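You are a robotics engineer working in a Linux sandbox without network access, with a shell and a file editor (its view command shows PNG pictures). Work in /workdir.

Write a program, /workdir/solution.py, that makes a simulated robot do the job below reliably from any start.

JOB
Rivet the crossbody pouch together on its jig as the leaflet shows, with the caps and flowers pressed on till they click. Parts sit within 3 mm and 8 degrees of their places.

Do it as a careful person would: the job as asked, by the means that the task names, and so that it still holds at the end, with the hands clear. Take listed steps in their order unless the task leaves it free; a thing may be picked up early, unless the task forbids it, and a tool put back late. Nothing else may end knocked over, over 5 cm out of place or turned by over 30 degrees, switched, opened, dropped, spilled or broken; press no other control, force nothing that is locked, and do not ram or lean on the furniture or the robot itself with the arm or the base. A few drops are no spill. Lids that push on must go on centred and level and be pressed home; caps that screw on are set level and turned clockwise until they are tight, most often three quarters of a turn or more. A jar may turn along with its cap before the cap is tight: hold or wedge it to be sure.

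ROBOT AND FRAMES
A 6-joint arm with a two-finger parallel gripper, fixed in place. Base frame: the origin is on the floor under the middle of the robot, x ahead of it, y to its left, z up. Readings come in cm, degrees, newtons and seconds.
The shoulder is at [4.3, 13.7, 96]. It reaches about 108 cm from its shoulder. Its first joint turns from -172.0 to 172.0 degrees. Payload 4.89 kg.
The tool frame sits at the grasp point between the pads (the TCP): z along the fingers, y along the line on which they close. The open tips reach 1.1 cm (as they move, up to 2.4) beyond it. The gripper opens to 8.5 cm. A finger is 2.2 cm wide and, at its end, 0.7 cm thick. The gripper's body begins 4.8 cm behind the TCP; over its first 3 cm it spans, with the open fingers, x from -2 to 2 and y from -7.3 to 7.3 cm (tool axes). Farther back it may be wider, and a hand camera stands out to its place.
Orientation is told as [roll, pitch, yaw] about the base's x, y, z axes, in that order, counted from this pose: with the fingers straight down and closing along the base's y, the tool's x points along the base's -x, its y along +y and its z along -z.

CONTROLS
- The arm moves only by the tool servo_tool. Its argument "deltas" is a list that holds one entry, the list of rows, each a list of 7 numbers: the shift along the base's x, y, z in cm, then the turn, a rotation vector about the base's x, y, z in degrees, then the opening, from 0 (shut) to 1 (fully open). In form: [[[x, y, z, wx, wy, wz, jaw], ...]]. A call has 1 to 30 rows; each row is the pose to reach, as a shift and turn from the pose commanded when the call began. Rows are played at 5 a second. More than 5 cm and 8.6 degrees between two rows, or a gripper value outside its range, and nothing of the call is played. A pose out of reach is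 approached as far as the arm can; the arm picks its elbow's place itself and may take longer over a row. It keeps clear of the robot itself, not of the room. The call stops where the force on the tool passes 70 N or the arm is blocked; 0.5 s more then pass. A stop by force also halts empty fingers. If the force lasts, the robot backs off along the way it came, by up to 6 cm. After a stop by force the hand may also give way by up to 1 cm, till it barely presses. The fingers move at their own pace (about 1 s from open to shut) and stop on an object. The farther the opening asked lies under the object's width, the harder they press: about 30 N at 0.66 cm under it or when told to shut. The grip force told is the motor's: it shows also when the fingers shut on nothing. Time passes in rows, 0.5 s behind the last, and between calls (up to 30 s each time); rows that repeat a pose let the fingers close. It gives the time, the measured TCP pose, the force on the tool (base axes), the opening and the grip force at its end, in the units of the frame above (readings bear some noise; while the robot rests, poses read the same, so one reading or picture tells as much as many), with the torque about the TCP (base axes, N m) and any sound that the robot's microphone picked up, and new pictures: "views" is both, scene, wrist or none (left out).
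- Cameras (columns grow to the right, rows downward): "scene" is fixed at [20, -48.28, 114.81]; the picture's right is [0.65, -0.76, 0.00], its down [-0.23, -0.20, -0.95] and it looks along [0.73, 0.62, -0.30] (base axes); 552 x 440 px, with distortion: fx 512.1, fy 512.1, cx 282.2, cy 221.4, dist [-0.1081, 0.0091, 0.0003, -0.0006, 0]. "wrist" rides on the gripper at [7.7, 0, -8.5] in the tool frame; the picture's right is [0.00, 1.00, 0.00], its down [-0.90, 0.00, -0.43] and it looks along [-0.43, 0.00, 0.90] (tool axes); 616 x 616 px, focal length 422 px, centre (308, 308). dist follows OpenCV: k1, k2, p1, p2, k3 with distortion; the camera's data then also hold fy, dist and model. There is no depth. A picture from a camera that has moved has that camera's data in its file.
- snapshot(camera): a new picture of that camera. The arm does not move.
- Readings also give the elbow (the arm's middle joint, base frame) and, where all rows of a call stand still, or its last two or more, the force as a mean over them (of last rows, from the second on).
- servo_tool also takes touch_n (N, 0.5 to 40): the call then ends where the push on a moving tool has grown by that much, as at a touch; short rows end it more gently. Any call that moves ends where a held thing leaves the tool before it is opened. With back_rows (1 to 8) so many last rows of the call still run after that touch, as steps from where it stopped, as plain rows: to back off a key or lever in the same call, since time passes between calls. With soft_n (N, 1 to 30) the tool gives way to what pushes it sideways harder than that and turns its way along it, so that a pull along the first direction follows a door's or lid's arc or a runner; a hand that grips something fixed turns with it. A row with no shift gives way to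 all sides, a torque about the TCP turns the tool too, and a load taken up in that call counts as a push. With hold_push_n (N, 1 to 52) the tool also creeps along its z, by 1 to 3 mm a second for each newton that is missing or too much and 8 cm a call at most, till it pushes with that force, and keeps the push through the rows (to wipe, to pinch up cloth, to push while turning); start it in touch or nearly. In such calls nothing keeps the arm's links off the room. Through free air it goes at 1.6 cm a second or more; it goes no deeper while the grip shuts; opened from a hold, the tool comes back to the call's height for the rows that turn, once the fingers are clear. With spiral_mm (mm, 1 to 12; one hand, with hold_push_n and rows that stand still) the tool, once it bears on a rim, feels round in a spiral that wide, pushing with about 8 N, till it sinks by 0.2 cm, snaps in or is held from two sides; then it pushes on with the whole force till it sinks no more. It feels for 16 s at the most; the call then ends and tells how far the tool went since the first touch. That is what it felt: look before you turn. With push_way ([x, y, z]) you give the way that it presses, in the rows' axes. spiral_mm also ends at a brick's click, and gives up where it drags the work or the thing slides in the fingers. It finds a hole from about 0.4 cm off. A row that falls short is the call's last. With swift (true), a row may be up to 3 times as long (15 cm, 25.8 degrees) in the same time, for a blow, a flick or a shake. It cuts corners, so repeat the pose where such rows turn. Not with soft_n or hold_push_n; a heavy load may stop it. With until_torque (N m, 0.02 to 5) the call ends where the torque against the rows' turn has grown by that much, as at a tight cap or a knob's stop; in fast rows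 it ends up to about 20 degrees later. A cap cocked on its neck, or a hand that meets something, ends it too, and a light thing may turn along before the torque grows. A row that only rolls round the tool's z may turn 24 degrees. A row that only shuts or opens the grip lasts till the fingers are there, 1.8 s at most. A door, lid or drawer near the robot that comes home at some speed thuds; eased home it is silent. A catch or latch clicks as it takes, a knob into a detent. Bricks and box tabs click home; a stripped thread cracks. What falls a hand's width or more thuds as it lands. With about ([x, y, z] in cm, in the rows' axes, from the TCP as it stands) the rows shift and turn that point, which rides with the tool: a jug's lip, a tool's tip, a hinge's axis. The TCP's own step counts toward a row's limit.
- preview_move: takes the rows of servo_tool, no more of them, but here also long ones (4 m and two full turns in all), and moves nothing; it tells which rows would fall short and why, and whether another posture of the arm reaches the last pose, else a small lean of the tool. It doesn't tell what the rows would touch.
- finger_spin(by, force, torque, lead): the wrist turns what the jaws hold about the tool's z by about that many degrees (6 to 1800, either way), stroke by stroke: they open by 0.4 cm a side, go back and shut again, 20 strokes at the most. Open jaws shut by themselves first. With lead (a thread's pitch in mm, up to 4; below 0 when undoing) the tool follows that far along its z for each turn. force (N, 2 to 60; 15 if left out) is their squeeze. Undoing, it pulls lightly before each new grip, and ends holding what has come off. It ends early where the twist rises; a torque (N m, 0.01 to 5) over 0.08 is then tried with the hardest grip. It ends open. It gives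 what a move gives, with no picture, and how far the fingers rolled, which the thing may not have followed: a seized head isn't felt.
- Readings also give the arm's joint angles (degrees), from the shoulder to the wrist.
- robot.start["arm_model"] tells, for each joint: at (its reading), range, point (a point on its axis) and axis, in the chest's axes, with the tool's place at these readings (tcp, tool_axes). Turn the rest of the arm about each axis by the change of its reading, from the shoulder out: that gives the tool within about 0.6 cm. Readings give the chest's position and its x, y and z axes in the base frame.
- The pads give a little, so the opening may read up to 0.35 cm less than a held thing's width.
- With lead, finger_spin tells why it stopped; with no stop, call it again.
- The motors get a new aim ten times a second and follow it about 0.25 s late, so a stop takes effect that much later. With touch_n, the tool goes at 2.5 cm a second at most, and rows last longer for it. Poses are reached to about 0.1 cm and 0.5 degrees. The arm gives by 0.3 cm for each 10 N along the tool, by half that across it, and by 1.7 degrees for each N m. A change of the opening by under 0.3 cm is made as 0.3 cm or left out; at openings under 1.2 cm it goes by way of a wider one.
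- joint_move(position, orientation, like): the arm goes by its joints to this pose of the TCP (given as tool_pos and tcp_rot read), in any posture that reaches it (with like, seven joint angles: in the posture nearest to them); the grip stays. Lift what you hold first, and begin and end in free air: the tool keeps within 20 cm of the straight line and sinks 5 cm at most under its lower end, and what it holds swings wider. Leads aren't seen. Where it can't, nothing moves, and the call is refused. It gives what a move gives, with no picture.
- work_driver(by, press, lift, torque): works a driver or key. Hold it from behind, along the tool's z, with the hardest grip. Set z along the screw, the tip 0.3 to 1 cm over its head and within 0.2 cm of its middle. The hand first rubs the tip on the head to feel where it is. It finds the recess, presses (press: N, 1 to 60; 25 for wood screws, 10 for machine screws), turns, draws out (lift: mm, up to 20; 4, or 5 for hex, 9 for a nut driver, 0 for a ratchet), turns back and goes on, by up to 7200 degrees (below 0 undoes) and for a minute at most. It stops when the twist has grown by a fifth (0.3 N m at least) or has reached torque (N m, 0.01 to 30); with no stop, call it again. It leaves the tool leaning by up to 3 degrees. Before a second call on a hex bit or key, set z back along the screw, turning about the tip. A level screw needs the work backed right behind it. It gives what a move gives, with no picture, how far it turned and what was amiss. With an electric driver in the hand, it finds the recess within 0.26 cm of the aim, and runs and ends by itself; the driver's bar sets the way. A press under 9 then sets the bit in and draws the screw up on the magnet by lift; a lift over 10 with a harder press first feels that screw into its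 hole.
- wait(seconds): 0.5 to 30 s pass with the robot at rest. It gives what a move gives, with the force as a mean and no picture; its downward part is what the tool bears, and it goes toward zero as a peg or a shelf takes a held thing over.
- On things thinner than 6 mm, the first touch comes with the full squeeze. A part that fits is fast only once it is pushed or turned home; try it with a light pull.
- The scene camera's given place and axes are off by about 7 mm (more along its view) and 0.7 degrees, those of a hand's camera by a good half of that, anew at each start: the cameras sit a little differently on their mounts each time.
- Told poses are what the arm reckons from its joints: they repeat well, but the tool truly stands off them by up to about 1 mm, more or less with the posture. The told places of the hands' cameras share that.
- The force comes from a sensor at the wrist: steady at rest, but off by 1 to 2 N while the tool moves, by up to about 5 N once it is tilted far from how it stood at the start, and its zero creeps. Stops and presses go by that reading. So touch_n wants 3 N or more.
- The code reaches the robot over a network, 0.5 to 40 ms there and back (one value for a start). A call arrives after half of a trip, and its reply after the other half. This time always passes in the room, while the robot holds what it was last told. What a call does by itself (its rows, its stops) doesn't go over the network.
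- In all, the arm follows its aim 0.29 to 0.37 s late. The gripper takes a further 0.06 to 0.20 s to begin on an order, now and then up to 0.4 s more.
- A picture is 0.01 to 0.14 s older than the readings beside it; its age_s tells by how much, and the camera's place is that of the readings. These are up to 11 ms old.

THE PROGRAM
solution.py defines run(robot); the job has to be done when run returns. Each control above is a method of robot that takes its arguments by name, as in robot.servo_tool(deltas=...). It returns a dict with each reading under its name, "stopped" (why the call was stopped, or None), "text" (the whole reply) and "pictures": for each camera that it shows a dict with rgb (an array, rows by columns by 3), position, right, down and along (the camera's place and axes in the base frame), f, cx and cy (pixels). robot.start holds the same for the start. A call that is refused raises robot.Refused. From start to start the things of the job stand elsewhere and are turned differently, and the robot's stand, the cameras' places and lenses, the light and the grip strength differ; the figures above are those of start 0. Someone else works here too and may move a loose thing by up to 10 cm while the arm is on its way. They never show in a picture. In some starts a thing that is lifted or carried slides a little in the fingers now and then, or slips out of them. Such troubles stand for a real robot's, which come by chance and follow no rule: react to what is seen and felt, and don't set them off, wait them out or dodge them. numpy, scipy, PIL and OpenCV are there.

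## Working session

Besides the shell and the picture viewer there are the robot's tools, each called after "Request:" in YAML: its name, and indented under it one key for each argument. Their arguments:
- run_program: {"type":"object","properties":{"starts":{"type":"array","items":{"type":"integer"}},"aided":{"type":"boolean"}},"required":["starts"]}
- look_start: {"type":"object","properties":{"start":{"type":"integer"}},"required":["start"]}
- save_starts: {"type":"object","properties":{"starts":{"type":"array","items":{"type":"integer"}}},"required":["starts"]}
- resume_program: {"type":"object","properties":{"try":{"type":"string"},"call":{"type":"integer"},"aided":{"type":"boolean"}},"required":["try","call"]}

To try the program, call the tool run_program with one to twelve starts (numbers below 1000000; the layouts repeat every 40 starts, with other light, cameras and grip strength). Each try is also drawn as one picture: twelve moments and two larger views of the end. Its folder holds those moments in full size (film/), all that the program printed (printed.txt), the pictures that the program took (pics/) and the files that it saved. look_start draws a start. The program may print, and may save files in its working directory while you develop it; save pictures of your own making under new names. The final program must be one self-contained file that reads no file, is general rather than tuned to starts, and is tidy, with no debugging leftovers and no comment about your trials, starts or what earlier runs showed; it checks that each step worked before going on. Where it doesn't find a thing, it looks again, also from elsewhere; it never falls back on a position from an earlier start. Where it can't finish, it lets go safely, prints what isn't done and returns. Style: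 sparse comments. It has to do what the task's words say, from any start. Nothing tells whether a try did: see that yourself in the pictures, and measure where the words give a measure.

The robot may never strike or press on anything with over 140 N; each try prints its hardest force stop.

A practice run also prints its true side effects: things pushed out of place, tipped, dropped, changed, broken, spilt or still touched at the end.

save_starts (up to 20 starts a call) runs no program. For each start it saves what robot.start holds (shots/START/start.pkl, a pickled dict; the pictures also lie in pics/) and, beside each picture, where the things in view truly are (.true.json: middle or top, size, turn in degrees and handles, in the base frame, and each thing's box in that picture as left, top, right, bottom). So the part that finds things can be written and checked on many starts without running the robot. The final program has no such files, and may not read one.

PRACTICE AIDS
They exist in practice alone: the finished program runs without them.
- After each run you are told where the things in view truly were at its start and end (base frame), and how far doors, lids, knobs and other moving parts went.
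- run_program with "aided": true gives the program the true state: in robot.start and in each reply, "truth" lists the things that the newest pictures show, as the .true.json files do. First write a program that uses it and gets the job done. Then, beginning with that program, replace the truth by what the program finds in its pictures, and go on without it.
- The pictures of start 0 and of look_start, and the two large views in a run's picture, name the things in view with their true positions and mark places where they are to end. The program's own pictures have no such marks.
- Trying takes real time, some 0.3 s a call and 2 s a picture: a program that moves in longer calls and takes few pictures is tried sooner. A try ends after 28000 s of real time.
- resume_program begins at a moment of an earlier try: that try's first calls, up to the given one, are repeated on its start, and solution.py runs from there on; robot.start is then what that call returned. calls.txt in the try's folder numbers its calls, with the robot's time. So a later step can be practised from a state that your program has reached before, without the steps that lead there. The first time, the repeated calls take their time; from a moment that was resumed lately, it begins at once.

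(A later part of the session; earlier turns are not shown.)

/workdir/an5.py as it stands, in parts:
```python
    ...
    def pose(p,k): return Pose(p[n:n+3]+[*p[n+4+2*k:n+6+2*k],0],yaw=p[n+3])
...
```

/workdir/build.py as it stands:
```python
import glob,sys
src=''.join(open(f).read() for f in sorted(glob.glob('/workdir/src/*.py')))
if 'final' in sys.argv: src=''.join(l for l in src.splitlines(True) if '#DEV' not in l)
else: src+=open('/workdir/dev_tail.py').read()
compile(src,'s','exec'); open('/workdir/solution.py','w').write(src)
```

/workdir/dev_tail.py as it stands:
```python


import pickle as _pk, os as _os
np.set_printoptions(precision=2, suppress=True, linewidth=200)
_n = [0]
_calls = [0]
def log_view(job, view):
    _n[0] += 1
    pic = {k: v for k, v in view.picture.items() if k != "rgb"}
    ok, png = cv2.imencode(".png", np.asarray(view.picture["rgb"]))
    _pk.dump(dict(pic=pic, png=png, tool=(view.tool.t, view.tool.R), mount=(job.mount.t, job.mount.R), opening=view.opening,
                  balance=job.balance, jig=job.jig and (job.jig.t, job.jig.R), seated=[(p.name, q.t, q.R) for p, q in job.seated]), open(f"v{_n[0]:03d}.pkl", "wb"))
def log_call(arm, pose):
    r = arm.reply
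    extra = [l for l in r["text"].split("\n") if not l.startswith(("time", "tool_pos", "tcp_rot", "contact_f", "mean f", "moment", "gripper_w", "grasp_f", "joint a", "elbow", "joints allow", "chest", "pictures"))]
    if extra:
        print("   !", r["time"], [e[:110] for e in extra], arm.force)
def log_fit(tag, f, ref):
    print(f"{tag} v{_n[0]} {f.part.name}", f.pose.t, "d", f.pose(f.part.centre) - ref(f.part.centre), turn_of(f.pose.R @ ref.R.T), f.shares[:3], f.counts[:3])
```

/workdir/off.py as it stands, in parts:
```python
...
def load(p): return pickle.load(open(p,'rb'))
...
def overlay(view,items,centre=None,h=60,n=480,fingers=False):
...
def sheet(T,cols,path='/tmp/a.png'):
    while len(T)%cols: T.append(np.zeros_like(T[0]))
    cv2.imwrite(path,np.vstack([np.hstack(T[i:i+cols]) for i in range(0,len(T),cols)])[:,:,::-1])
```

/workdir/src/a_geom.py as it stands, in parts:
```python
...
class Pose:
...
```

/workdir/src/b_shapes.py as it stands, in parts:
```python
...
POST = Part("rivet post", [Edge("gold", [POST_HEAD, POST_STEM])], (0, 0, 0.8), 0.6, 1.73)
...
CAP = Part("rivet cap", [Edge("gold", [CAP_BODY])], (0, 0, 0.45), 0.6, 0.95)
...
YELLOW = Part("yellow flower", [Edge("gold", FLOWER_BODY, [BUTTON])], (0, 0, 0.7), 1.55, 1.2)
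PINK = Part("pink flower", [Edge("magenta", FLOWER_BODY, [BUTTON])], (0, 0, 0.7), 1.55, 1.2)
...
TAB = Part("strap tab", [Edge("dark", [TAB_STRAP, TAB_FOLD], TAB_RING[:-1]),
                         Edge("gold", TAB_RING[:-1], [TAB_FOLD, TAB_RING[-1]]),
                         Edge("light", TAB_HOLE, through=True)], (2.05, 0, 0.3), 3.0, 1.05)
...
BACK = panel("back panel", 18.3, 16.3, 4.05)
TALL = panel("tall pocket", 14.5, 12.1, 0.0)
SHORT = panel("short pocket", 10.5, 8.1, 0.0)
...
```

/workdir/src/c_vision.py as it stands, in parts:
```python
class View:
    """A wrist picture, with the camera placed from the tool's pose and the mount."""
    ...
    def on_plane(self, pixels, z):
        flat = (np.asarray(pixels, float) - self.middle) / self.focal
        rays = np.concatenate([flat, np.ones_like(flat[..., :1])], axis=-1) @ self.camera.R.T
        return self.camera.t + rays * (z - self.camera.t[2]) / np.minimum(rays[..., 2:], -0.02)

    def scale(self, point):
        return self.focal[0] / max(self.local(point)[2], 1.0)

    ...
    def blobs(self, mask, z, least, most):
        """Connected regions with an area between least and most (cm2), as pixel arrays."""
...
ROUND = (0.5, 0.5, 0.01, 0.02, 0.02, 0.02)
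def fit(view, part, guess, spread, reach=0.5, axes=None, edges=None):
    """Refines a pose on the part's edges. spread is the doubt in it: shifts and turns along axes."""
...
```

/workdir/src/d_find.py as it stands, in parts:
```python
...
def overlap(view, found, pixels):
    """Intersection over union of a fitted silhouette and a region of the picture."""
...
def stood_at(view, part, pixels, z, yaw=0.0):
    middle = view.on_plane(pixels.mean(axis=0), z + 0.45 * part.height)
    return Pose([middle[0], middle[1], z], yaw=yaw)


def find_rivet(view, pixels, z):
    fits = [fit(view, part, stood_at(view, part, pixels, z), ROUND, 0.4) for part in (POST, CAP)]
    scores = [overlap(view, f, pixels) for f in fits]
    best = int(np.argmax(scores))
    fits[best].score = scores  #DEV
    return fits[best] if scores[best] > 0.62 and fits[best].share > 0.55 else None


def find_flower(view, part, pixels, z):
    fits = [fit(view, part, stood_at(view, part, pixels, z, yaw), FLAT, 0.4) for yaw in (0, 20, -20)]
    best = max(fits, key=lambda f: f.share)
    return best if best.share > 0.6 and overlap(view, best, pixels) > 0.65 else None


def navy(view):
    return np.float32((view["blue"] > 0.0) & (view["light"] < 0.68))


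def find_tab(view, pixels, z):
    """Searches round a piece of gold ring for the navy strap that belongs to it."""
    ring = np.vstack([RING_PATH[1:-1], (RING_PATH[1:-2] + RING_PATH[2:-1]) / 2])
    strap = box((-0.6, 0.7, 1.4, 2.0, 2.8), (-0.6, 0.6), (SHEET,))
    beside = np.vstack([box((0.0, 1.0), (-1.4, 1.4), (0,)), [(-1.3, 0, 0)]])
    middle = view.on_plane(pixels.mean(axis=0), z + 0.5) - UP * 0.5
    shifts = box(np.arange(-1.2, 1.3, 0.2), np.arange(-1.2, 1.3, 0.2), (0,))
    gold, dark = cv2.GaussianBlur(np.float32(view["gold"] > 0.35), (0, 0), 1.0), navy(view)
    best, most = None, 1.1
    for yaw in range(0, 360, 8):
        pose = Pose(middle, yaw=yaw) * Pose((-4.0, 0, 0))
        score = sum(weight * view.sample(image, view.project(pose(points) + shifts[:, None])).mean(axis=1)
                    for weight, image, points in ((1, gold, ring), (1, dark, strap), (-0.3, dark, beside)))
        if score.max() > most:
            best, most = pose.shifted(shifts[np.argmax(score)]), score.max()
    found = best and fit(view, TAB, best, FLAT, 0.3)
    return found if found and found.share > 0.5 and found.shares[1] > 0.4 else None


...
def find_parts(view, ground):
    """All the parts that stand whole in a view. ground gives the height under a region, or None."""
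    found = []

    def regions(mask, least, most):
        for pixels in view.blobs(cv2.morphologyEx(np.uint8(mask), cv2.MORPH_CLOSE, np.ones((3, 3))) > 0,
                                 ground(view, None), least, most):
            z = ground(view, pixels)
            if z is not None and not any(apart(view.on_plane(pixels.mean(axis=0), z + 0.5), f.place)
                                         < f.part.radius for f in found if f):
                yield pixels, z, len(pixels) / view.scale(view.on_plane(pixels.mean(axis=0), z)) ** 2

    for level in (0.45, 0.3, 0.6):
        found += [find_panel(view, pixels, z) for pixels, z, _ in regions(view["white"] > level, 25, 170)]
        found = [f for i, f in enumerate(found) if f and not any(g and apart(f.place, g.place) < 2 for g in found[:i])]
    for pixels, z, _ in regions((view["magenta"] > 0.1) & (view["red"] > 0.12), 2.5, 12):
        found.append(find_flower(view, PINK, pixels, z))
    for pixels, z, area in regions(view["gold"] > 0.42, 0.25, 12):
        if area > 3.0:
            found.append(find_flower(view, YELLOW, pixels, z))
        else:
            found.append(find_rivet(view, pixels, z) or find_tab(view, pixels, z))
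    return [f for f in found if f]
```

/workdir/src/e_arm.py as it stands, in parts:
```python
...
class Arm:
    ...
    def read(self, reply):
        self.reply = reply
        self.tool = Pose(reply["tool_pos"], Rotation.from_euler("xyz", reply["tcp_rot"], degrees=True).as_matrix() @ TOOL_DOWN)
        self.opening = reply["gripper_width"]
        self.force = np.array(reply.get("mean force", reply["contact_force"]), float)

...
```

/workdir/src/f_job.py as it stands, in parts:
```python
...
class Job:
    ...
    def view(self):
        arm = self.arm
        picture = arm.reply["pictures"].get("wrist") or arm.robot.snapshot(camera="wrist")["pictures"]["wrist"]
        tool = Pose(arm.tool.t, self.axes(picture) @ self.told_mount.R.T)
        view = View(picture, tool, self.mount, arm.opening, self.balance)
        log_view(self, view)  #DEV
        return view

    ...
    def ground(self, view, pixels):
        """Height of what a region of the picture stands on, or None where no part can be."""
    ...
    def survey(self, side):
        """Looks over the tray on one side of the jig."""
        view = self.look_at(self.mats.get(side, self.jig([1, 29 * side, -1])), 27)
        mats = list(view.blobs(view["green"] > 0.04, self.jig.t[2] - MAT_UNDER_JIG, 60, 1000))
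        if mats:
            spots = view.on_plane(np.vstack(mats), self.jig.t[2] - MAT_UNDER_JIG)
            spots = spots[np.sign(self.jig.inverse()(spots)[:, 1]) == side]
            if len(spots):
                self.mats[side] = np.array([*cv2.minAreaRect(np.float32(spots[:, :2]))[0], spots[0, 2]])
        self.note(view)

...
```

Request:
run_program:
  starts: [0]

```text
start 0: the program ran to its end; ended at 52 s after 18 calls; force stops 0; side effects: none; picture: runs/007_start0/film.png
truly, at the start (base frame, cm): rivet post middle [78.1, -0.6, 76.3], turned -90.0 degrees; rivet post middle [78.1, -4.8, 76.3], turned -90.0 degrees; rivet post middle [78.0, -9.0, 76.3], turned -90.0 degrees; rivet post middle [82.3, -0.7, 76.3], turned -90.0 degrees; rivet post middle [82.3, -4.9, 76.3], turned -90.0 degrees; rivet post middle [82.2, -9.0, 76.3], turned -90.0 degrees; back panel middle [86.5, 52.6, 76.2], turned -91.0 degrees; tall pocket middle [85.7, 38.7, 76.2], turned -91.0 degrees; short pocket middle [89.7, -20.0, 76.2], turned -90.0 degrees; strap tab middle [79.0, -16.0, 76.0], turned -90.0 degrees; strap tab middle [79.0, -23.0, 76.0], turned -90.0 degrees; rivet cap middle [86.5, -0.7, 76.0], turned -90.0 degrees; rivet cap middle [86.5, -4.9, 76.0], turned -90.0 degrees; rivet cap middle [86.4, -9.1, 76.0], turned -90.0 degrees; rivet cap middle [90.7, -0.7, 76.0], turned -90.0 degrees; rivet cap middle [90.7, -4.9, 76.0], turned -90.0 degrees
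truly, at the end (base frame, cm): rivet post middle [78.1, -0.6, 76.3], turned -90.0 degrees; rivet post middle [78.1, -4.8, 76.3], turned -90.0 degrees; rivet post middle [78.0, -9.0, 76.3], turned -90.0 degrees; rivet post middle [82.3, -0.7, 76.3], turned -90.0 degrees; rivet post middle [82.3, -4.9, 76.3], turned -90.0 degrees; rivet post middle [82.2, -9.0, 76.3], turned -90.0 degrees; back panel middle [86.5, 52.6, 76.2], turned -91.0 degrees; tall pocket middle [85.7, 38.7, 76.2], turned -91.0 degrees; short pocket middle [89.7, -20.0, 76.2], turned -90.0 degrees; strap tab middle [79.0, -16.0, 76.0], turned -90.0 degrees; strap tab middle [79.0, -23.0, 76.0], turned -90.0 degrees; rivet cap middle [86.5, -0.7, 76.0], turned -90.0 degrees; rivet cap middle [86.5, -4.9, 76.0], turned -90.0 degrees; rivet cap middle [86.4, -9.1, 76.0], turned -90.0 degrees; rivet cap middle [90.7, -0.7, 76.0], turned -90.0 degrees; rivet cap middle [90.7, -4.9, 76.0], turned -90.0 degrees
calib 28 [ 0.27 -0.2  -0.31 -0.18 -0.56 -0.03 85.3  16.58 76.46 -0.25] 0.006836142306622969 [0.98 0.98 1.04]
note [('spo', 93.0, -20.0), ('pfl', 94.5, -1.5), ('yfl', 94.5, -7.6)]
note [('spo', 92.9, -20.0), ('pfl', 94.5, -1.5)]
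note [('bpa', 94.1, 52.5), ('tpo', 91.0, 38.5)]
note [('pfl', 94.3, -1.5)]
note [('pfl', 94.4, -1.5)]
note [('pfl', 94.4, -1.5), ('rpo', 86.5, -9.1), ('rpo', 86.6, -4.9), ('rpo', 86.6, -0.6), ('rpo', 90.8, -0.7), ('yfl', 94.4, -7.5)]
close v14 rivet post [86.42 -0.65 75.53] d [-0.2  -0.06 -0.  ] [ 0. -0. -0.] [0.39] [83]
note [('spo', 93.0, -20.0), ('pfl', 94.5, -1.6)]
note [('spo', 93.0, -20.0), ('yfl', 94.5, -7.4)]
note [('tpo', 91.1, 38.5), ('pfl', 94.2, -1.5)]
note [('tpo', 91.0, 38.5), ('bpa', 94.2, 52.5)]
note [('spo', 91.0, 38.6)]
Not done: no rivet post could be found and picked up
```

```bash
cd /workdir && cat >> off.py <<'E'
def lv(run,n):
    d=load(glob.glob(f'/workdir/runs/{run}*/v{n:03d}.pkl')[0] if glob.glob(f'/workdir/runs/{run}*/v{n:03d}.pkl') else glob.glob(f'/workdir/runs/{run}*/**/v{n:03d}.pkl',recursive=True)[0])
    pic=dict(d['pic']); pic['rgb']=cv2.imdecode(d['png'],cv2.IMREAD_UNCHANGED)
    v=View(pic,Pose(*d['tool']),Pose(*d['mount']),d['opening'],d['balance'])
    j=Job.__new__(Job); j.jig=d['jig'] and Pose(*d['jig']); P={p.name:p for p in (POST,CAP,TAB,YELLOW,PINK,BACK,TALL,SHORT)}
    j.seated=[(P[n],Pose(t,R)) for n,t,R in d['seated']]; j.loose=[]; j.mats={}; j.mount=Pose(*d['mount'])
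    v.job=j
    return v
def whole(v,items=(),n=616): return overlay(v,items,None,308,n)
E
ls runs/007_start0 | head -50; cat > /tmp/t.py <<'E'
exec(open('/workdir/off.py').read())
sheet([whole(lv('007',n)) for n in (8,9,10,13)],2)
E
python3 /tmp/t.py
```

```text
calls.txt
film
film.png
pics
printed.txt
solution.py
v001.pkl
v002.pkl
v003.pkl
v004.pkl
v005.pkl
v006.pkl
v007.pkl
v008.pkl
v009.pkl
v010.pkl
v011.pkl
v012.pkl
v013.pkl
v014.pkl
v015.pkl
v016.pkl
v017.pkl
v018.pkl
v019.pkl
```

View /tmp/a.png

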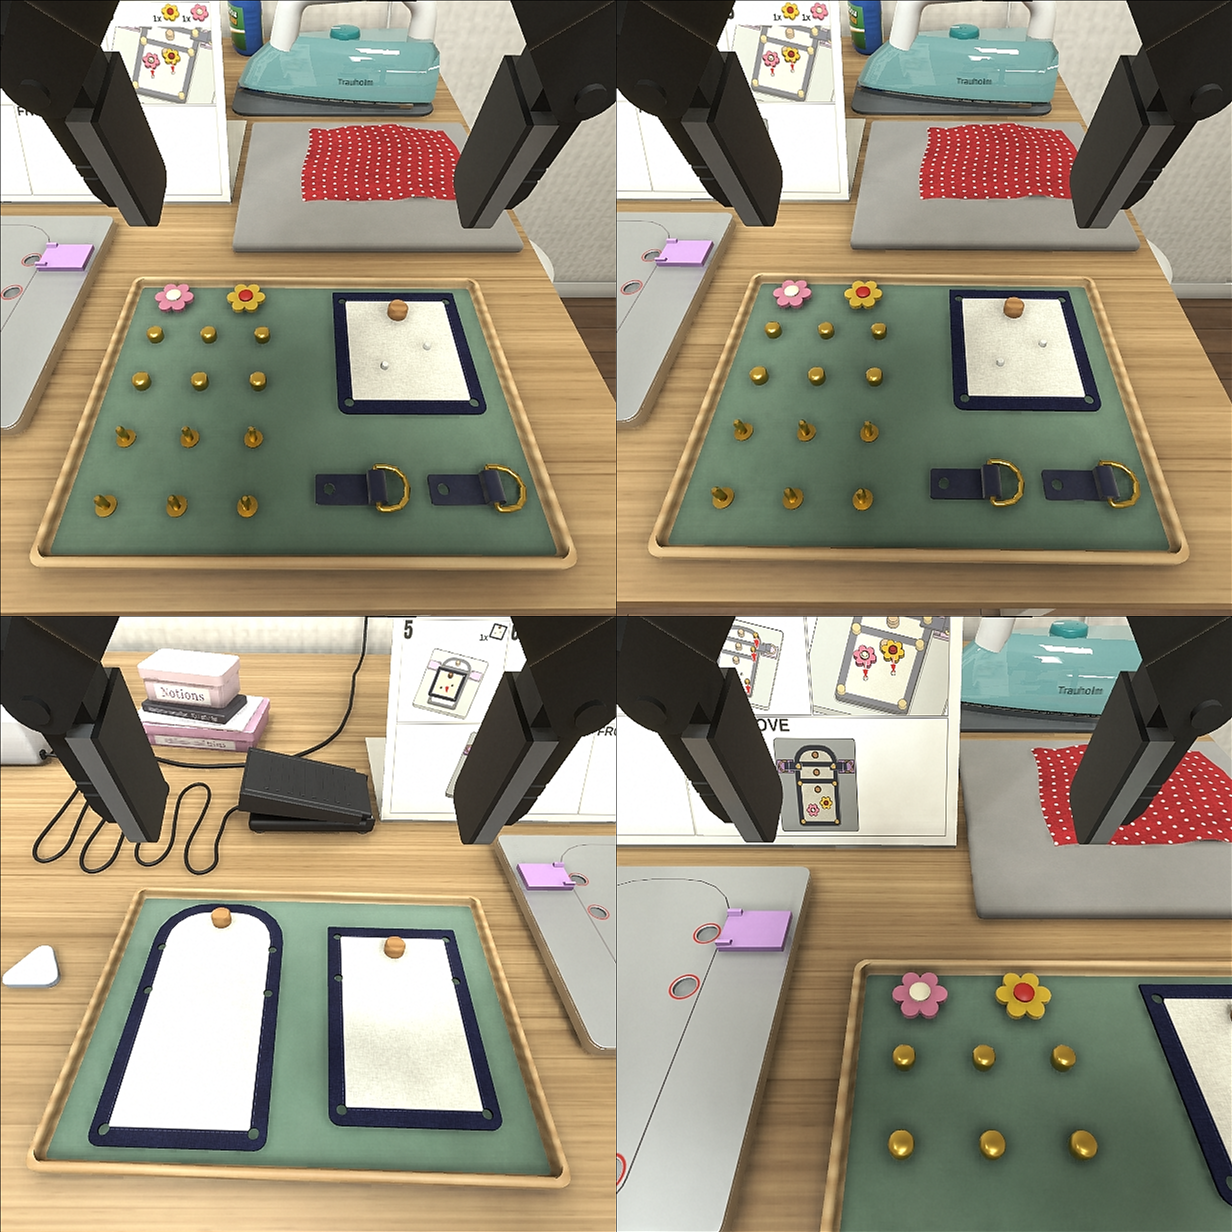

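```bash
cd /workdir && cat > /tmp/t.py <<'E'
exec(open('/workdir/off.py').read())
import time
v=lv('007',9); j=v.job
t=time.time(); F=find_parts(v,j.ground); print(time.time()-t)
mask=cv2.morphologyEx(np.uint8(v['gold']>0.42),cv2.MORPH_CLOSE,np.ones((3,3)))>0
for px in v.blobs(mask,75.5,0.25,12):
    z=j.ground(v,px)
    sp=v.on_plane(px.mean(0),75.9)
    area=len(px)/v.scale(sp)**2
    if z is None: continue
    fits=[fit(v,p,stood_at(v,p,px,z),ROUND,0.4) for p in (POST,CAP)]
    print(sp,round(z,2),round(area,2),[(round(overlap(v,f,px),2),round(f.share,2),f.bias) for f in fits])
g=np.uint8(np.clip(v['gold']*255,0,255))[::-1,::-1]
sheet([np.dstack([g]*3),np.dstack([np.uint8(mask[::-1,::-1])*255]*3)],2)
E
python3 /tmp/t.py
```

```text
1.006920337677002
[77.945 -8.991 75.9  ] 75.53 0.84 [(np.float64(0.61), np.float64(0.95), array([0.033])), (np.float64(0.55), np.float64(0.96), array([-0.247]))]
[78.046 -4.8   75.9  ] 75.53 0.84 [(np.float64(0.58), np.float64(1.0), array([-0.106])), (np.float64(0.52), np.float64(0.71), array([-0.141]))]
[78.122 -0.587 75.9  ] 75.53 0.86 [(np.float64(0.56), np.float64(1.0), array([-0.122])), (np.float64(0.5), np.float64(0.7), array([-0.062]))]
[82.185 -9.022 75.9  ] 75.53 0.76 [(np.float64(0.57), np.float64(1.0), array([0.003])), (np.float64(0.51), np.float64(0.76), array([-0.069]))]
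[82.243 -4.819 75.9  ] 75.53 0.75 [(np.float64(0.53), np.float64(1.0), array([-0.132])), (np.float64(0.48), np.float64(0.63), array([-0.043]))]
[82.314 -0.612 75.9  ] 75.53 0.79 [(np.float64(0.52), np.float64(1.0), array([-0.161])), (np.float64(0.48), np.float64(0.61), array([-0.023]))]
[86.496 -9.067 75.9  ] 75.53 0.47 [(np.float64(0.34), np.float64(0.61), array([0.121])), (np.float64(0.31), np.float64(0.89), array([-0.067]))]
[86.549 -4.853 75.9  ] 75.53 0.55 [(np.float64(0.52), np.float64(0.57), array([-0.045])), (np.float64(0.47), np.float64(1.0), array([-0.204]))]
[86.589 -0.673 75.9  ] 75.53 0.52 [(np.float64(0.35), np.float64(0.52), array([-0.02])), (np.float64(0.32), np.float64(1.0), array([-0.234]))]
[90.679 -9.092 75.9  ] 75.53 0.51 [(np.float64(0.47), np.float64(0.43), array([0.005])), (np.float64(0.42), np.float64(0.94), array([-0.211]))]
[90.728 -4.938 75.9  ] 75.53 0.45 [(np.float64(0.31), np.float64(0.5), array([-0.016])), (np.float64(0.29), np.float64(0.97), array([-0.192]))]
[90.754 -0.749 75.9  ] 75.53 0.42 [(np.float64(0.29), np.float64(0.54), array([-0.035])), (np.float64(0.26), np.float64(1.0), array([-0.233]))]
[94.512 -7.501 75.9  ] 75.53 3.54 [(np.float64(0.25), np.float64(0.47), array([0.02])), (np.float64(0.38), np.float64(0.58), array([0.1]))]
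```

View /tmp/a.png

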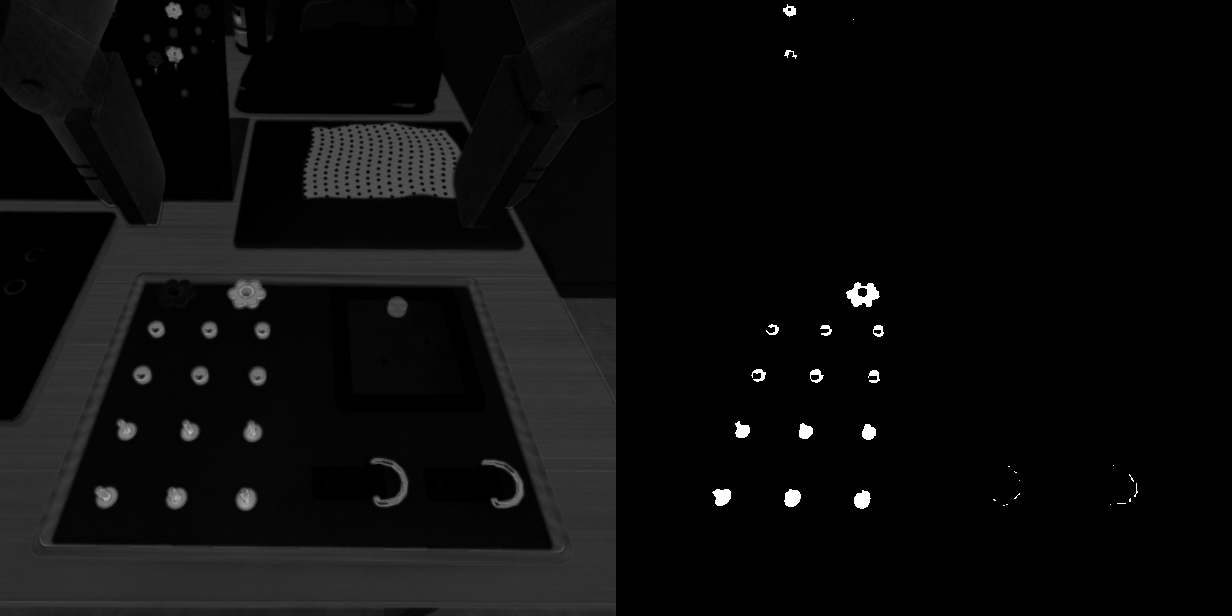

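```bash
cd /workdir && python3 - <<'E'
import re
p='src/d_find.py'; s=open(p).read()
s=s.replace('''def navy(view):''','''def brass(view):
    """Where a view is more golden than the ground round about."""
    behind = cv2.morphologyEx(cv2.GaussianBlur(view["gold"], (0, 0), 2.0), cv2.MORPH_OPEN, np.ones((75, 75)))
    return view["gold"] > 0.21 + 0.55 * behind


def navy(view):''')
s=s.replace('np.float32(view["gold"] > 0.35)','np.float32(brass(view))').replace('regions(view["gold"] > 0.42, 0.25, 12)','regions(brass(view), 0.4, 12)')
s=s.replace('''        if area > 3.0:
            found.append(find_flower(view, YELLOW, pixels, z))
        else:
            found.append(find_rivet(view, pixels, z) or find_tab(view, pixels, z))''','''        if area > 3.5:
            found.append(find_flower(view, YELLOW, pixels, z))
        else:
            found.append(find_rivet(view, pixels, z) or find_tab(view, pixels, z))''')
open(p,'w').write(s)
E
cat > /tmp/t.py <<'E'
exec(open('/workdir/off.py').read())
import time
T=[]
for n in (8,12,13,16):
  v=lv('007',n); j=v.job
  t=time.time(); F=find_parts(v,j.ground); print(n,time.time()-t)
  for f in F: print('  ',f.part.name,f.place,round(f.pose.yaw,1),f.shares[:3],np.round(getattr(f,'score',0),2))
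  T.append(whole(v,[(f.part.edges,f.pose) for f in F]))
sheet(T,2)
E
python3 /tmp/t.py
```

```text
8 0.4725332260131836
   short pocket [ 92.992 -20.049  76.256] -0.6 [1.    1.    0.913] 0
   pink flower [94.524 -1.545 76.231] -0.9 [0.975] 0
   rivet post [78.056 -8.984 76.331] 0.0 [0.977] [0.93 0.84]
   rivet post [78.121 -4.804 76.331] -0.0 [1.] [0.94 0.83]
   rivet post [78.167 -0.61  76.331] -0.0 [1.] [0.92 0.81]
   strap tab [ 78.957 -22.925  75.831] -90.5 [0.983 0.988 0.96 ] 0
   strap tab [ 79.039 -15.934  75.83 ] -90.7 [0.965 0.974 0.625] 0
   rivet post [82.255 -9.033 76.331] 0.0 [0.975] [0.9  0.82]
   rivet post [82.313 -4.853 76.331] 0.0 [1.] [0.9  0.81]
   rivet post [82.356 -0.659 76.331] 0.0 [1.] [0.9  0.78]
   rivet cap [86.555 -9.069 75.981] -0.0 [0.897] [0.8  0.83]
   rivet cap [86.601 -4.839 75.981] -0.0 [0.974] [0.79 0.83]
   rivet cap [86.639 -0.634 75.981] -0.0 [0.975] [0.74 0.84]
   rivet cap [90.774 -9.106 75.981] -0.0 [1.] [0.74 0.83]
   rivet cap [90.795 -4.909 75.981] 0.0 [1.] [0.74 0.8 ]
   rivet cap [90.832 -0.695 75.981] -0.0 [0.973] [0.72 0.82]
   yellow flower [94.514 -7.56  76.231] 0.3 [0.887] 0
12 0.30423784255981445
   pink flower [94.379 -1.534 76.231] -0.7 [1.] 0
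   rivet post [77.955 -8.907 76.331] 0.0 [1.] [0.88 0.75]
   rivet post [78.003 -4.732 76.331] 0.0 [1.] [0.9  0.79]
   rivet post [78.054 -0.548 76.331] 0.0 [1.] [0.9  0.82]
   rivet post [82.135 -8.953 76.331] -0.0 [1.] [0.86 0.71]
   rivet post [82.187 -4.776 76.331] -0.0 [1.] [0.86 0.73]
   rivet post [82.229 -0.591 76.331] 0.0 [1.] [0.88 0.77]
   rivet cap [86.406 -9.05  75.981] 0.0 [1.] [0.68 0.81]
   rivet cap [86.457 -4.865 75.981] -0.0 [1.] [0.7  0.82]
   rivet cap [86.525 -0.665 75.981] -0.0 [1.] [0.72 0.81]
   rivet cap [90.603 -9.101 75.981] -0.0 [1.] [0.64 0.8 ]
   rivet cap [90.658 -4.911 75.981] 0.0 [1.] [0.67 0.79]
   rivet cap [90.712 -0.699 75.981] 0.0 [1.] [0.68 0.81]
   yellow flower [94.476 -7.595 76.231] -1.5 [0.872] 0
13 0.19642972946166992
   pink flower [94.441 -1.49  76.231] -0.6 [1.] 0
   rivet post [86.479 -9.062 76.331] -0.0 [0.633] [0.91 0.9 ]
   rivet post [86.569 -4.86  76.331] -0.0 [1.] [0.96 0.91]
   rivet post [86.624 -0.593 76.331] -0.0 [0.982] [0.96 0.93]
   rivet cap [90.653 -9.082 75.981] 0.0 [0.852] [0.82 0.86]
   rivet post [90.733 -4.874 76.331] -0.0 [0.725] [0.89 0.88]
   rivet cap [90.809 -0.633 75.981] -0.0 [0.887] [0.88 0.9 ]
   yellow flower [94.411 -7.49  76.23 ] -1.4 [0.87] 0
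16 0.2039792537689209
   short pocket [ 92.993 -19.964  76.246] -0.7 [1.    0.972 0.636] 0
   rivet cap [86.528 -8.957 75.981] 0.0 [0.913] [0.77 0.89]
   rivet cap [90.735 -9.012 75.981] -0.0 [0.948] [0.74 0.86]
   yellow flower [94.491 -7.436 76.23 ] 0.2 [0.856] 0
```

View /tmp/a.png

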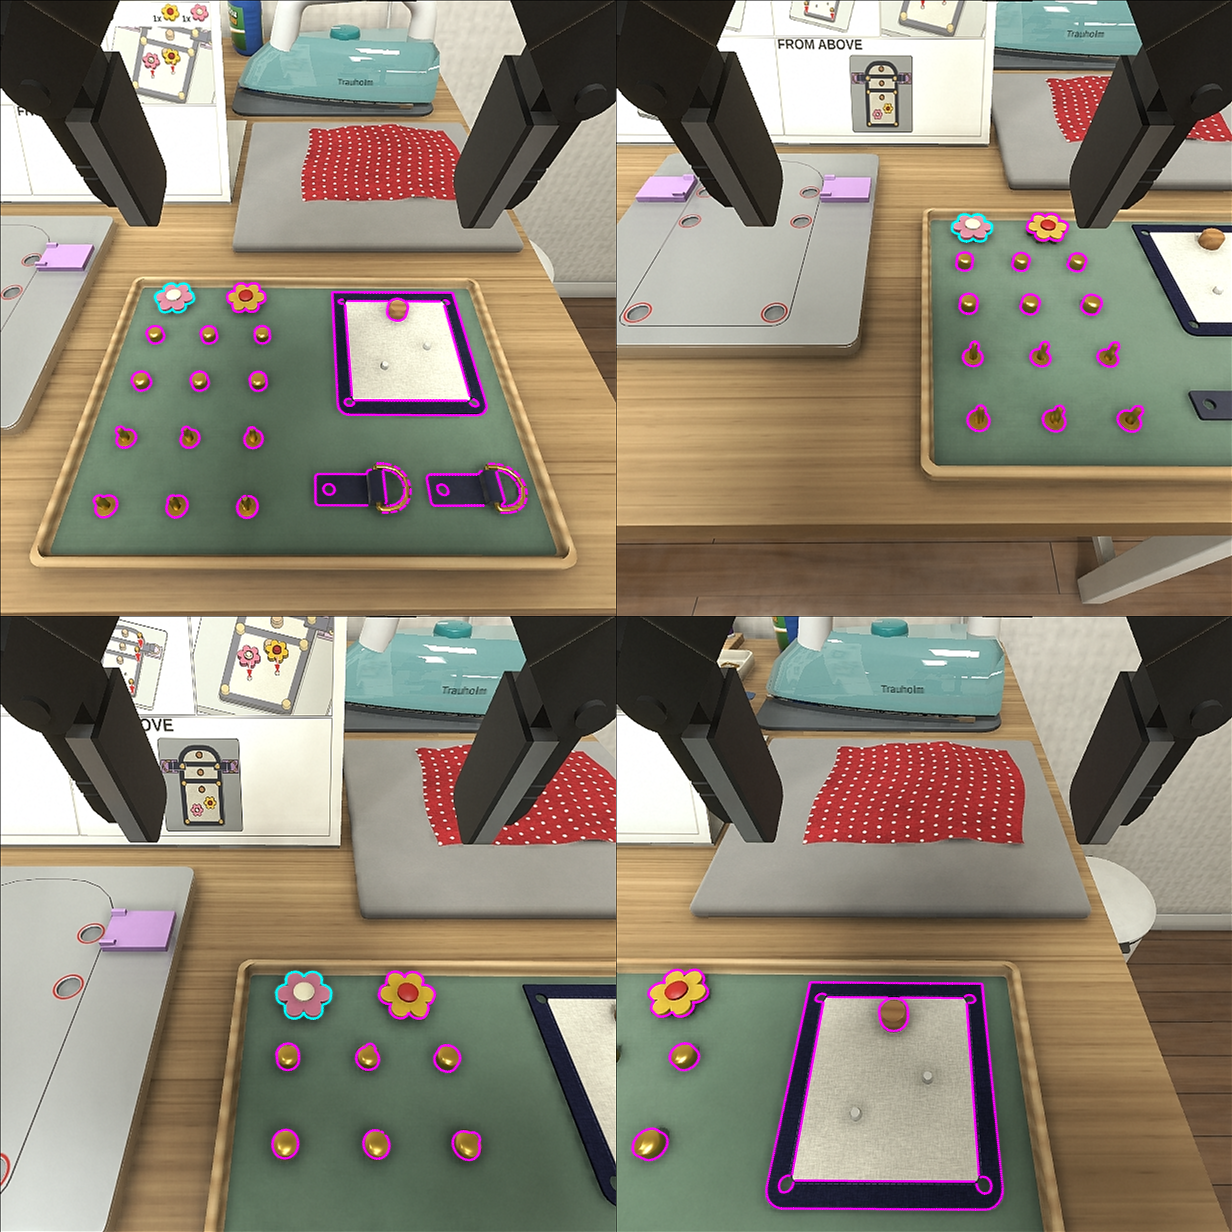

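```bash
cd /workdir && python3 - <<'E'
p='src/d_find.py'; s=open(p).read()
s=s.replace("best = int(np.argmax(scores))","best = int(np.argmax([score + f.share for score, f in zip(scores, fits)]))")
open(p,'w').write(s)
p='src/f_job.py'; s=open(p).read()
s=s.replace("self.jig([1, 29 * side, -1])), 27)","self.jig([1, 29 * side, -1])), 22, slope=38)")
open(p,'w').write(s)
E
python3 build.py
```

```text
(no output)
```

Request:
run_program:
  starts: [0]

```text
start 0: the program ran to its end; ended at 236 s after 118 calls; force stops 0; side effects: none; picture: runs/008_start0/film.png
truly, at the start (base frame, cm): rivet post middle [78.1, -0.6, 76.3], turned -90.0 degrees; rivet post middle [78.1, -4.8, 76.3], turned -90.0 degrees; rivet post middle [78.0, -9.0, 76.3], turned -90.0 degrees; rivet post middle [82.3, -0.7, 76.3], turned -90.0 degrees; rivet post middle [82.3, -4.9, 76.3], turned -90.0 degrees; rivet post middle [82.2, -9.0, 76.3], turned -90.0 degrees; back panel middle [86.5, 52.6, 76.2], turned -91.0 degrees; tall pocket middle [85.7, 38.7, 76.2], turned -91.0 degrees; short pocket middle [89.7, -20.0, 76.2], turned -90.0 degrees; strap tab middle [79.0, -16.0, 76.0], turned -90.0 degrees; strap tab middle [79.0, -23.0, 76.0], turned -90.0 degrees; rivet cap middle [86.5, -0.7, 76.0], turned -90.0 degrees; rivet cap middle [86.5, -4.9, 76.0], turned -90.0 degrees; rivet cap middle [86.4, -9.1, 76.0], turned -90.0 degrees; rivet cap middle [90.7, -0.7, 76.0], turned -90.0 degrees; rivet cap middle [90.7, -4.9, 76.0], turned -90.0 degrees
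truly, at the end (base frame, cm): rivet post middle [98.8, 20.9, 77.0], turned -91.0 degrees; rivet post middle [94.8, 20.9, 77.0], turned -90.0 degrees; back panel middle [94.1, 16.5, 77.1], turned -90.0 degrees; tall pocket middle [92.2, 16.5, 77.3], turned -90.0 degrees; short pocket middle [90.1, 16.6, 77.6], turned -90.0 degrees; strap tab middle [98.7, 23.9, 77.6], turned 70.0 degrees; strap tab middle [79.0, -23.1, 76.0], turned -90.0 degrees; rivet cap middle [86.5, -0.7, 76.0], turned -90.0 degrees; rivet cap middle [86.5, -4.9, 76.0], turned -90.0 degrees; rivet cap middle [86.4, -9.1, 76.0], turned -90.0 degrees; rivet cap middle [90.7, -0.7, 76.0], turned -90.0 degrees; rivet cap middle [90.7, -4.9, 76.0], turned -90.0 degrees; rivet cap middle [90.6, -9.1, 76.0], turned -90.0 degrees; felt flower middle [94.4, -1.6, 76.1], turned -90.0 degrees; felt flower middle [94.4, -7.6, 76.1], turned -90.0 degrees; rivet jig middle [94.0, 16.5, 76.1], turned -90.0 degrees
; the commanded pose now lies on the ro'] [0.  0.1 0.5]
laid rivet post [-0.04 -0.05  0.02] [ 0.07 -0.32 -0.07] [0.  0.1 0.5]
after v26 rivet post [85.34 12.19 76.16] d [ 0.06  0.   -0.  ] [-0.    0.    0.77] [0.84] [86]
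note [('tpo', 91.0, 38.5), ('bpa', 94.1, 52.4), ('rpo', 98.3, 21.2)]
close v28 back panel [77.74 53.02 75.59] d [-0.05  0.12  0.01] [-0.05 -0.01  0.06] [0.98 0.99 0.77] [141  67 105]
grip back panel 1.6 [-0.02  0.   -0.03] [-1.15  0.84  0.25] lean 30 21.6
hand v29 back panel [85.33 16.75 77.9 ] d [-0.02  0.01 -0.  ] [ 1.27 -2.23 -0.17] [0.99 0.89 0.52] [130  80  67]
laid back panel [0.04 0.05 0.04] [0.05 0.22 0.12] [-0.7  0.3  0.9]
after v30 back panel [85.33 16.58 76.48] d [0.03 0.06 0.01] [-0.35  0.06  0.22] [0.92 0.91 0.78] [146  90 107]
close v31 tall pocket [78.95 38.93 75.58] d [ 0.09  0.07 -0.04] [-0.04  0.04 -0.01] [1.   1.   0.79] [259 268 103]
grip tall pocket 1.6 [-0.03 -0.04  0.01] [-0.2   0.51  0.39] lean 18 43.2
hand v32 tall pocket [85.3  16.6  78.46] d [-0.03  0.03  0.  ] [ 0.09 -0.02  0.04] [1.   1.   0.44] [232 223  68]
laid tall pocket [0.07 0.02 0.07] [ 0.04 -0.09  0.16] [-0.9  0.5  2.6]
after v33 tall pocket [85.41 16.54 76.73] d [ 0.11 -0.08  0.06] [-0.05  0.06 -0.15] [1.   0.9  0.86] [260 255 106]
close v34 short pocket [ 84.92 -19.86  75.56] d [ 0.04  0.12 -0.01] [ 0.13 -0.05  0.06] [1.   0.93 0.82] [458 350 103]
grip short pocket 1.6 [-0.03 -0.01 -0.01] [-0.53  0.47  0.5 ] lean 18 58.9
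hand v35 short pocket [85.3  16.59 78.46] d [-0.01  0.03 -0.01] [ 0.06  0.07 -0.03] [1.   0.56 0.52] [415 454  69]
laid short pocket [0.04 0.01 0.08] [0.2  0.08 0.1 ] [-0.2 -0.1  1.5]
after v36 short pocket [85.35 16.72 76.95] d [0.06 0.11 0.07] [-0.08  0.14 -0.18] [1.   0.74 0.92] [459 413 106]
close v37 strap tab [ 78.97 -13.88  75.53] d [-0.08  0.02  0.  ] [ 0.    0.   -0.07] [0.87 0.9  0.87] [179 122  30]
grip strap tab 1.09 [ 0.1  -0.02  0.22] [1.56 0.58 2.53] lean 18 55.5
note [('pfl', 94.5, -1.6), ('sta', 79.0, -16.7), ('sta', 79.0, -23.0), ('rca', 86.5, -9.1), ('rca', 86.6, -4.9), ('rca', 86.6, -0.7), ('rca', 90.7, -9.1), ('rca', 90.7, -4.9), ('rca', 90.8, -0.7), ('yfl', 94.5, -7.6)]
close v39 strap tab [ 79.09 -14.72  75.53] d [-0.06 -0.04  0.  ] [0.   0.   0.05] [0.85 0.89 0.9 ] [179 123  30]
grip strap tab 2.57 [0.04 0.02 0.  ] [ 1.51 -0.18 -0.88] lean 18 55.2
   ! 236.2 ['stopped in row 13: the held thing left the tool; the commanded pose is now the measured one'] [-0.6  0.6  0.3]
Not done: the arm was stopped on its way
```

```bash
cd /workdir && head -48 runs/008_start0/printed.txt | cut -c1-220; tail -30 runs/008_start0/calls.txt | cut -c1-200
```

```text
calib 29 [ 0.32 -0.18 -0.32 -0.16 -0.64 -0.09 85.3  16.59 76.46 -0.23] 0.008221057697933824 [0.98 0.98 1.04]
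note [('spo', 93.0, -20.1), ('pfl', 94.5, -1.6), ('rpo', 78.0, -9.0), ('rpo', 78.1, -4.8), ('rpo', 78.1, -0.6), ('sta', 79.0, -22.9), ('sta', 79.0, -16.0), ('rpo', 82.2, -9.1), ('rpo', 82.3, -4.9), ('rpo', 82.3, -0.7), (
close v9 rivet post [78.08 -0.54 75.53] d [-0.06  0.1   0.  ] [0. 0. 0.] [0.99] [83]
grip rivet post 0.48 [-0.02  0.04  0.04] [-1.02  1.    0.77] lean 18 98.2
hand v10 rivet post [98.8  21.   77.13] d [-0.05  0.03 -0.01] [-0.04 -0.22 -0.01] [0.91] [34]
laid rivet post [-0.04  0.03  0.18] [0.35 0.28 0.01] [-1.1  0.7  2.6]
after v11 rivet post [98.81 20.97 76.16] d [ 0.    0.04 -0.  ] [ 0.   -0.    1.01] [0.95] [85]
close v12 rivet post [78.07 -4.76 75.53] d [-0.02  0.06  0.  ] [ 0. -0. -0.] [0.99] [84]
grip rivet post 0.48 [-0.01  0.03  0.05] [-0.69  0.65  0.52] lean 18 97.8
hand v13 rivet post [98.73 12.14 77.09] d [-0.07  0.03 -0.01] [-0.02 -0.28 -0.01] [0.86] [36]
laid rivet post [-0.01 -0.03  0.2 ] [-0.3   0.02 -0.  ] [-0.2  1.5  2.6]
after v14 rivet post [98.83 12.14 76.16] d [ 0.05  0.01 -0.  ] [ 0.   -0.    1.29] [0.9] [84]
close v15 rivet post [78.01 -8.98 75.53] d [-0.02  0.03  0.  ] [-0. -0. -0.] [0.94] [83]
grip rivet post 0.48 [ 0.03  0.03 -0.04] [-0.68  0.94  0.37] lean 18 97.1
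hand v16 rivet post [94.97 20.96 77.17] d [0.13 0.02 0.  ] [-0.   -0.16 -0.  ] [0.92] [25]
laid rivet post [0.   0.01 0.02] [-0.1  -0.06 -0.03] [-0.8  0.   0.1]
after v17 rivet post [94.79 20.98 76.16] d [-0.02  0.03 -0.  ] [0.  0.  0.7] [0.86] [86]
close v18 rivet post [82.27 -0.56 75.53] d [-0.05  0.13  0.  ] [ 0.  0. -0.] [0.99] [82]
grip rivet post 0.48 [ 0.01 -0.04  0.02] [-0.47  0.24  0.42] lean 18 89.9
hand v19 rivet post [94.93 12.18 77.11] d [0.12 0.02 0.  ] [-0.01 -0.18  0.01] [0.81] [27]
laid rivet post [0.02 0.03 0.01] [-0.01 -0.38  0.01] [2.4 0.8 0.5]
after v20 rivet post [94.82 12.18 76.16] d [ 0.04  0.03 -0.  ] [-0.    0.    0.46] [0.81] [85]
close v21 rivet post [82.24 -4.8  75.53] d [-0.04  0.07  0.  ] [ 0. -0. -0.] [1.] [82]
grip rivet post 0.48 [-0.01 -0.01 -0.  ] [-0.5   0.54  0.46] lean 18 89.6
hand v22 rivet post [85.39 21.04 77.19] d [0.08 0.02 0.  ] [ 0.01 -0.05  0.  ] [0.46] [28]
laid rivet post [-0.02 -0.04  0.03] [ 0.19 -0.35 -0.04] [0.7 0.2 0.2]
after v23 rivet post [85.36 20.96 76.16] d [ 0.04 -0.03 -0.  ] [-0.    0.    0.01] [0.8] [85]
close v24 rivet post [82.23 -8.99 75.53] d [-0.    0.07  0.  ] [ 0. -0. -0.] [1.] [82]
grip rivet post 0.48 [ 0.    0.01 -0.02] [-0.95  0.19  0.33] lean 18 88.8
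hand v25 rivet post [85.27 12.19 77.16] d [ 0.02 -0.02  0.  ] [-0.02 -0.02 -0.  ] [0.57] [30]
   ! 129.3 ['stopped in row 6: the force on the tool changed by as much as was asked; the commanded pose now lies on the ro'] [0.  0.1 0.5]
laid rivet post [-0.04 -0.05  0.02] [ 0.07 -0.32 -0.07] [0.  0.1 0.5]
after v26 rivet post [85.34 12.19 76.16] d [ 0.06  0.   -0.  ] [-0.    0.    0.77] [0.84] [86]
note [('tpo', 91.0, 38.5), ('bpa', 94.1, 52.4), ('rpo', 98.3, 21.2)]
close v28 back panel [77.74 53.02 75.59] d [-0.05  0.12  0.01] [-0.05 -0.01  0.06] [0.98 0.99 0.77] [141  67 105]
grip back panel 1.6 [-0.02  0.   -0.03] [-1.15  0.84  0.25] lean 30 21.6
hand v29 back panel [85.33 16.75 77.9 ] d [-0.02  0.01 -0.  ] [ 1.27 -2.23 -0.17] [0.99 0.89 0.52] [130  80  67]
laid back panel [0.04 0.05 0.04] [0.05 0.22 0.12] [-0.7  0.3  0.9]
after v30 back panel [85.33 16.58 76.48] d [0.03 0.06 0.01] [-0.35  0.06  0.22] [0.92 0.91 0.78] [146  90 107]
close v31 tall pocket [78.95 38.93 75.58] d [ 0.09  0.07 -0.04] [-0.04  0.04 -0.01] [1.   1.   0.79] [259 268 103]
grip tall pocket 1.6 [-0.03 -0.04  0.01] [-0.2   0.51  0.39] lean 18 43.2
hand v32 tall pocket [85.3  16.6  78.46] d [-0.03  0.03  0.  ] [ 0.09 -0.02  0.04] [1.   1.   0.44] [232 223  68]
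laid tall pocket [0.07 0.02 0.07] [ 0.04 -0.09  0.16] [-0.9  0.5  2.6]
after v33 tall pocket [85.41 16.54 76.73] d [ 0.11 -0.08  0.06] [-0.05  0.06 -0.15] [1.   0.9  0.86] [260 255 106]
close v34 short pocket [ 84.92 -19.86  75.56] d [ 0.04  0.12 -0.01] [ 0.13 -0.05  0.06] [1.   0.93 0.82] [458 350 103]
grip short pocket 1.6 [-0.03 -0.01 -0.01] [-0.53  0.47  0.5 ] lean 18 58.9
hand v35 short pocket [85.3  16.59 78.46] d [-0.01  0.03 -0.01] [ 0.06  0.07 -0.03] [1.   0.56 0.52] [415 454  69]
laid short pocket [0.04 0.01 0.08] [0.2  0.08 0.1 ] [-0.2 -0.1  1.5]
89 168.0 s servo_tool
90 168.9 s servo_tool
91 169.7 s servo_tool
92 170.5 s servo_tool
93 171.3 s servo_tool
94 174.1 s servo_tool
95 175.5 s servo_tool
96 177.1 s servo_tool
97 180.4 s servo_tool
98 182.5 s servo_tool
99 184.1 s servo_tool
100 185.5 s servo_tool
101 189.3 s servo_tool
102 191.8 s servo_tool
103 193.2 s servo_tool
104 194.8 s servo_tool
105 200.1 s servo_tool
106 202.7 s servo_tool
107 204.8 s servo_tool
108 206.6 s servo_tool
109 208.8 s servo_tool
110 213.9 s servo_tool
111 215.7 s servo_tool
112 221.3 s servo_tool
113 222.9 s servo_tool
114 225.0 s servo_tool
115 226.6 s servo_tool
116 228.0 s servo_tool
117 233.0 s servo_tool
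118 236.2 s servo_tool
```

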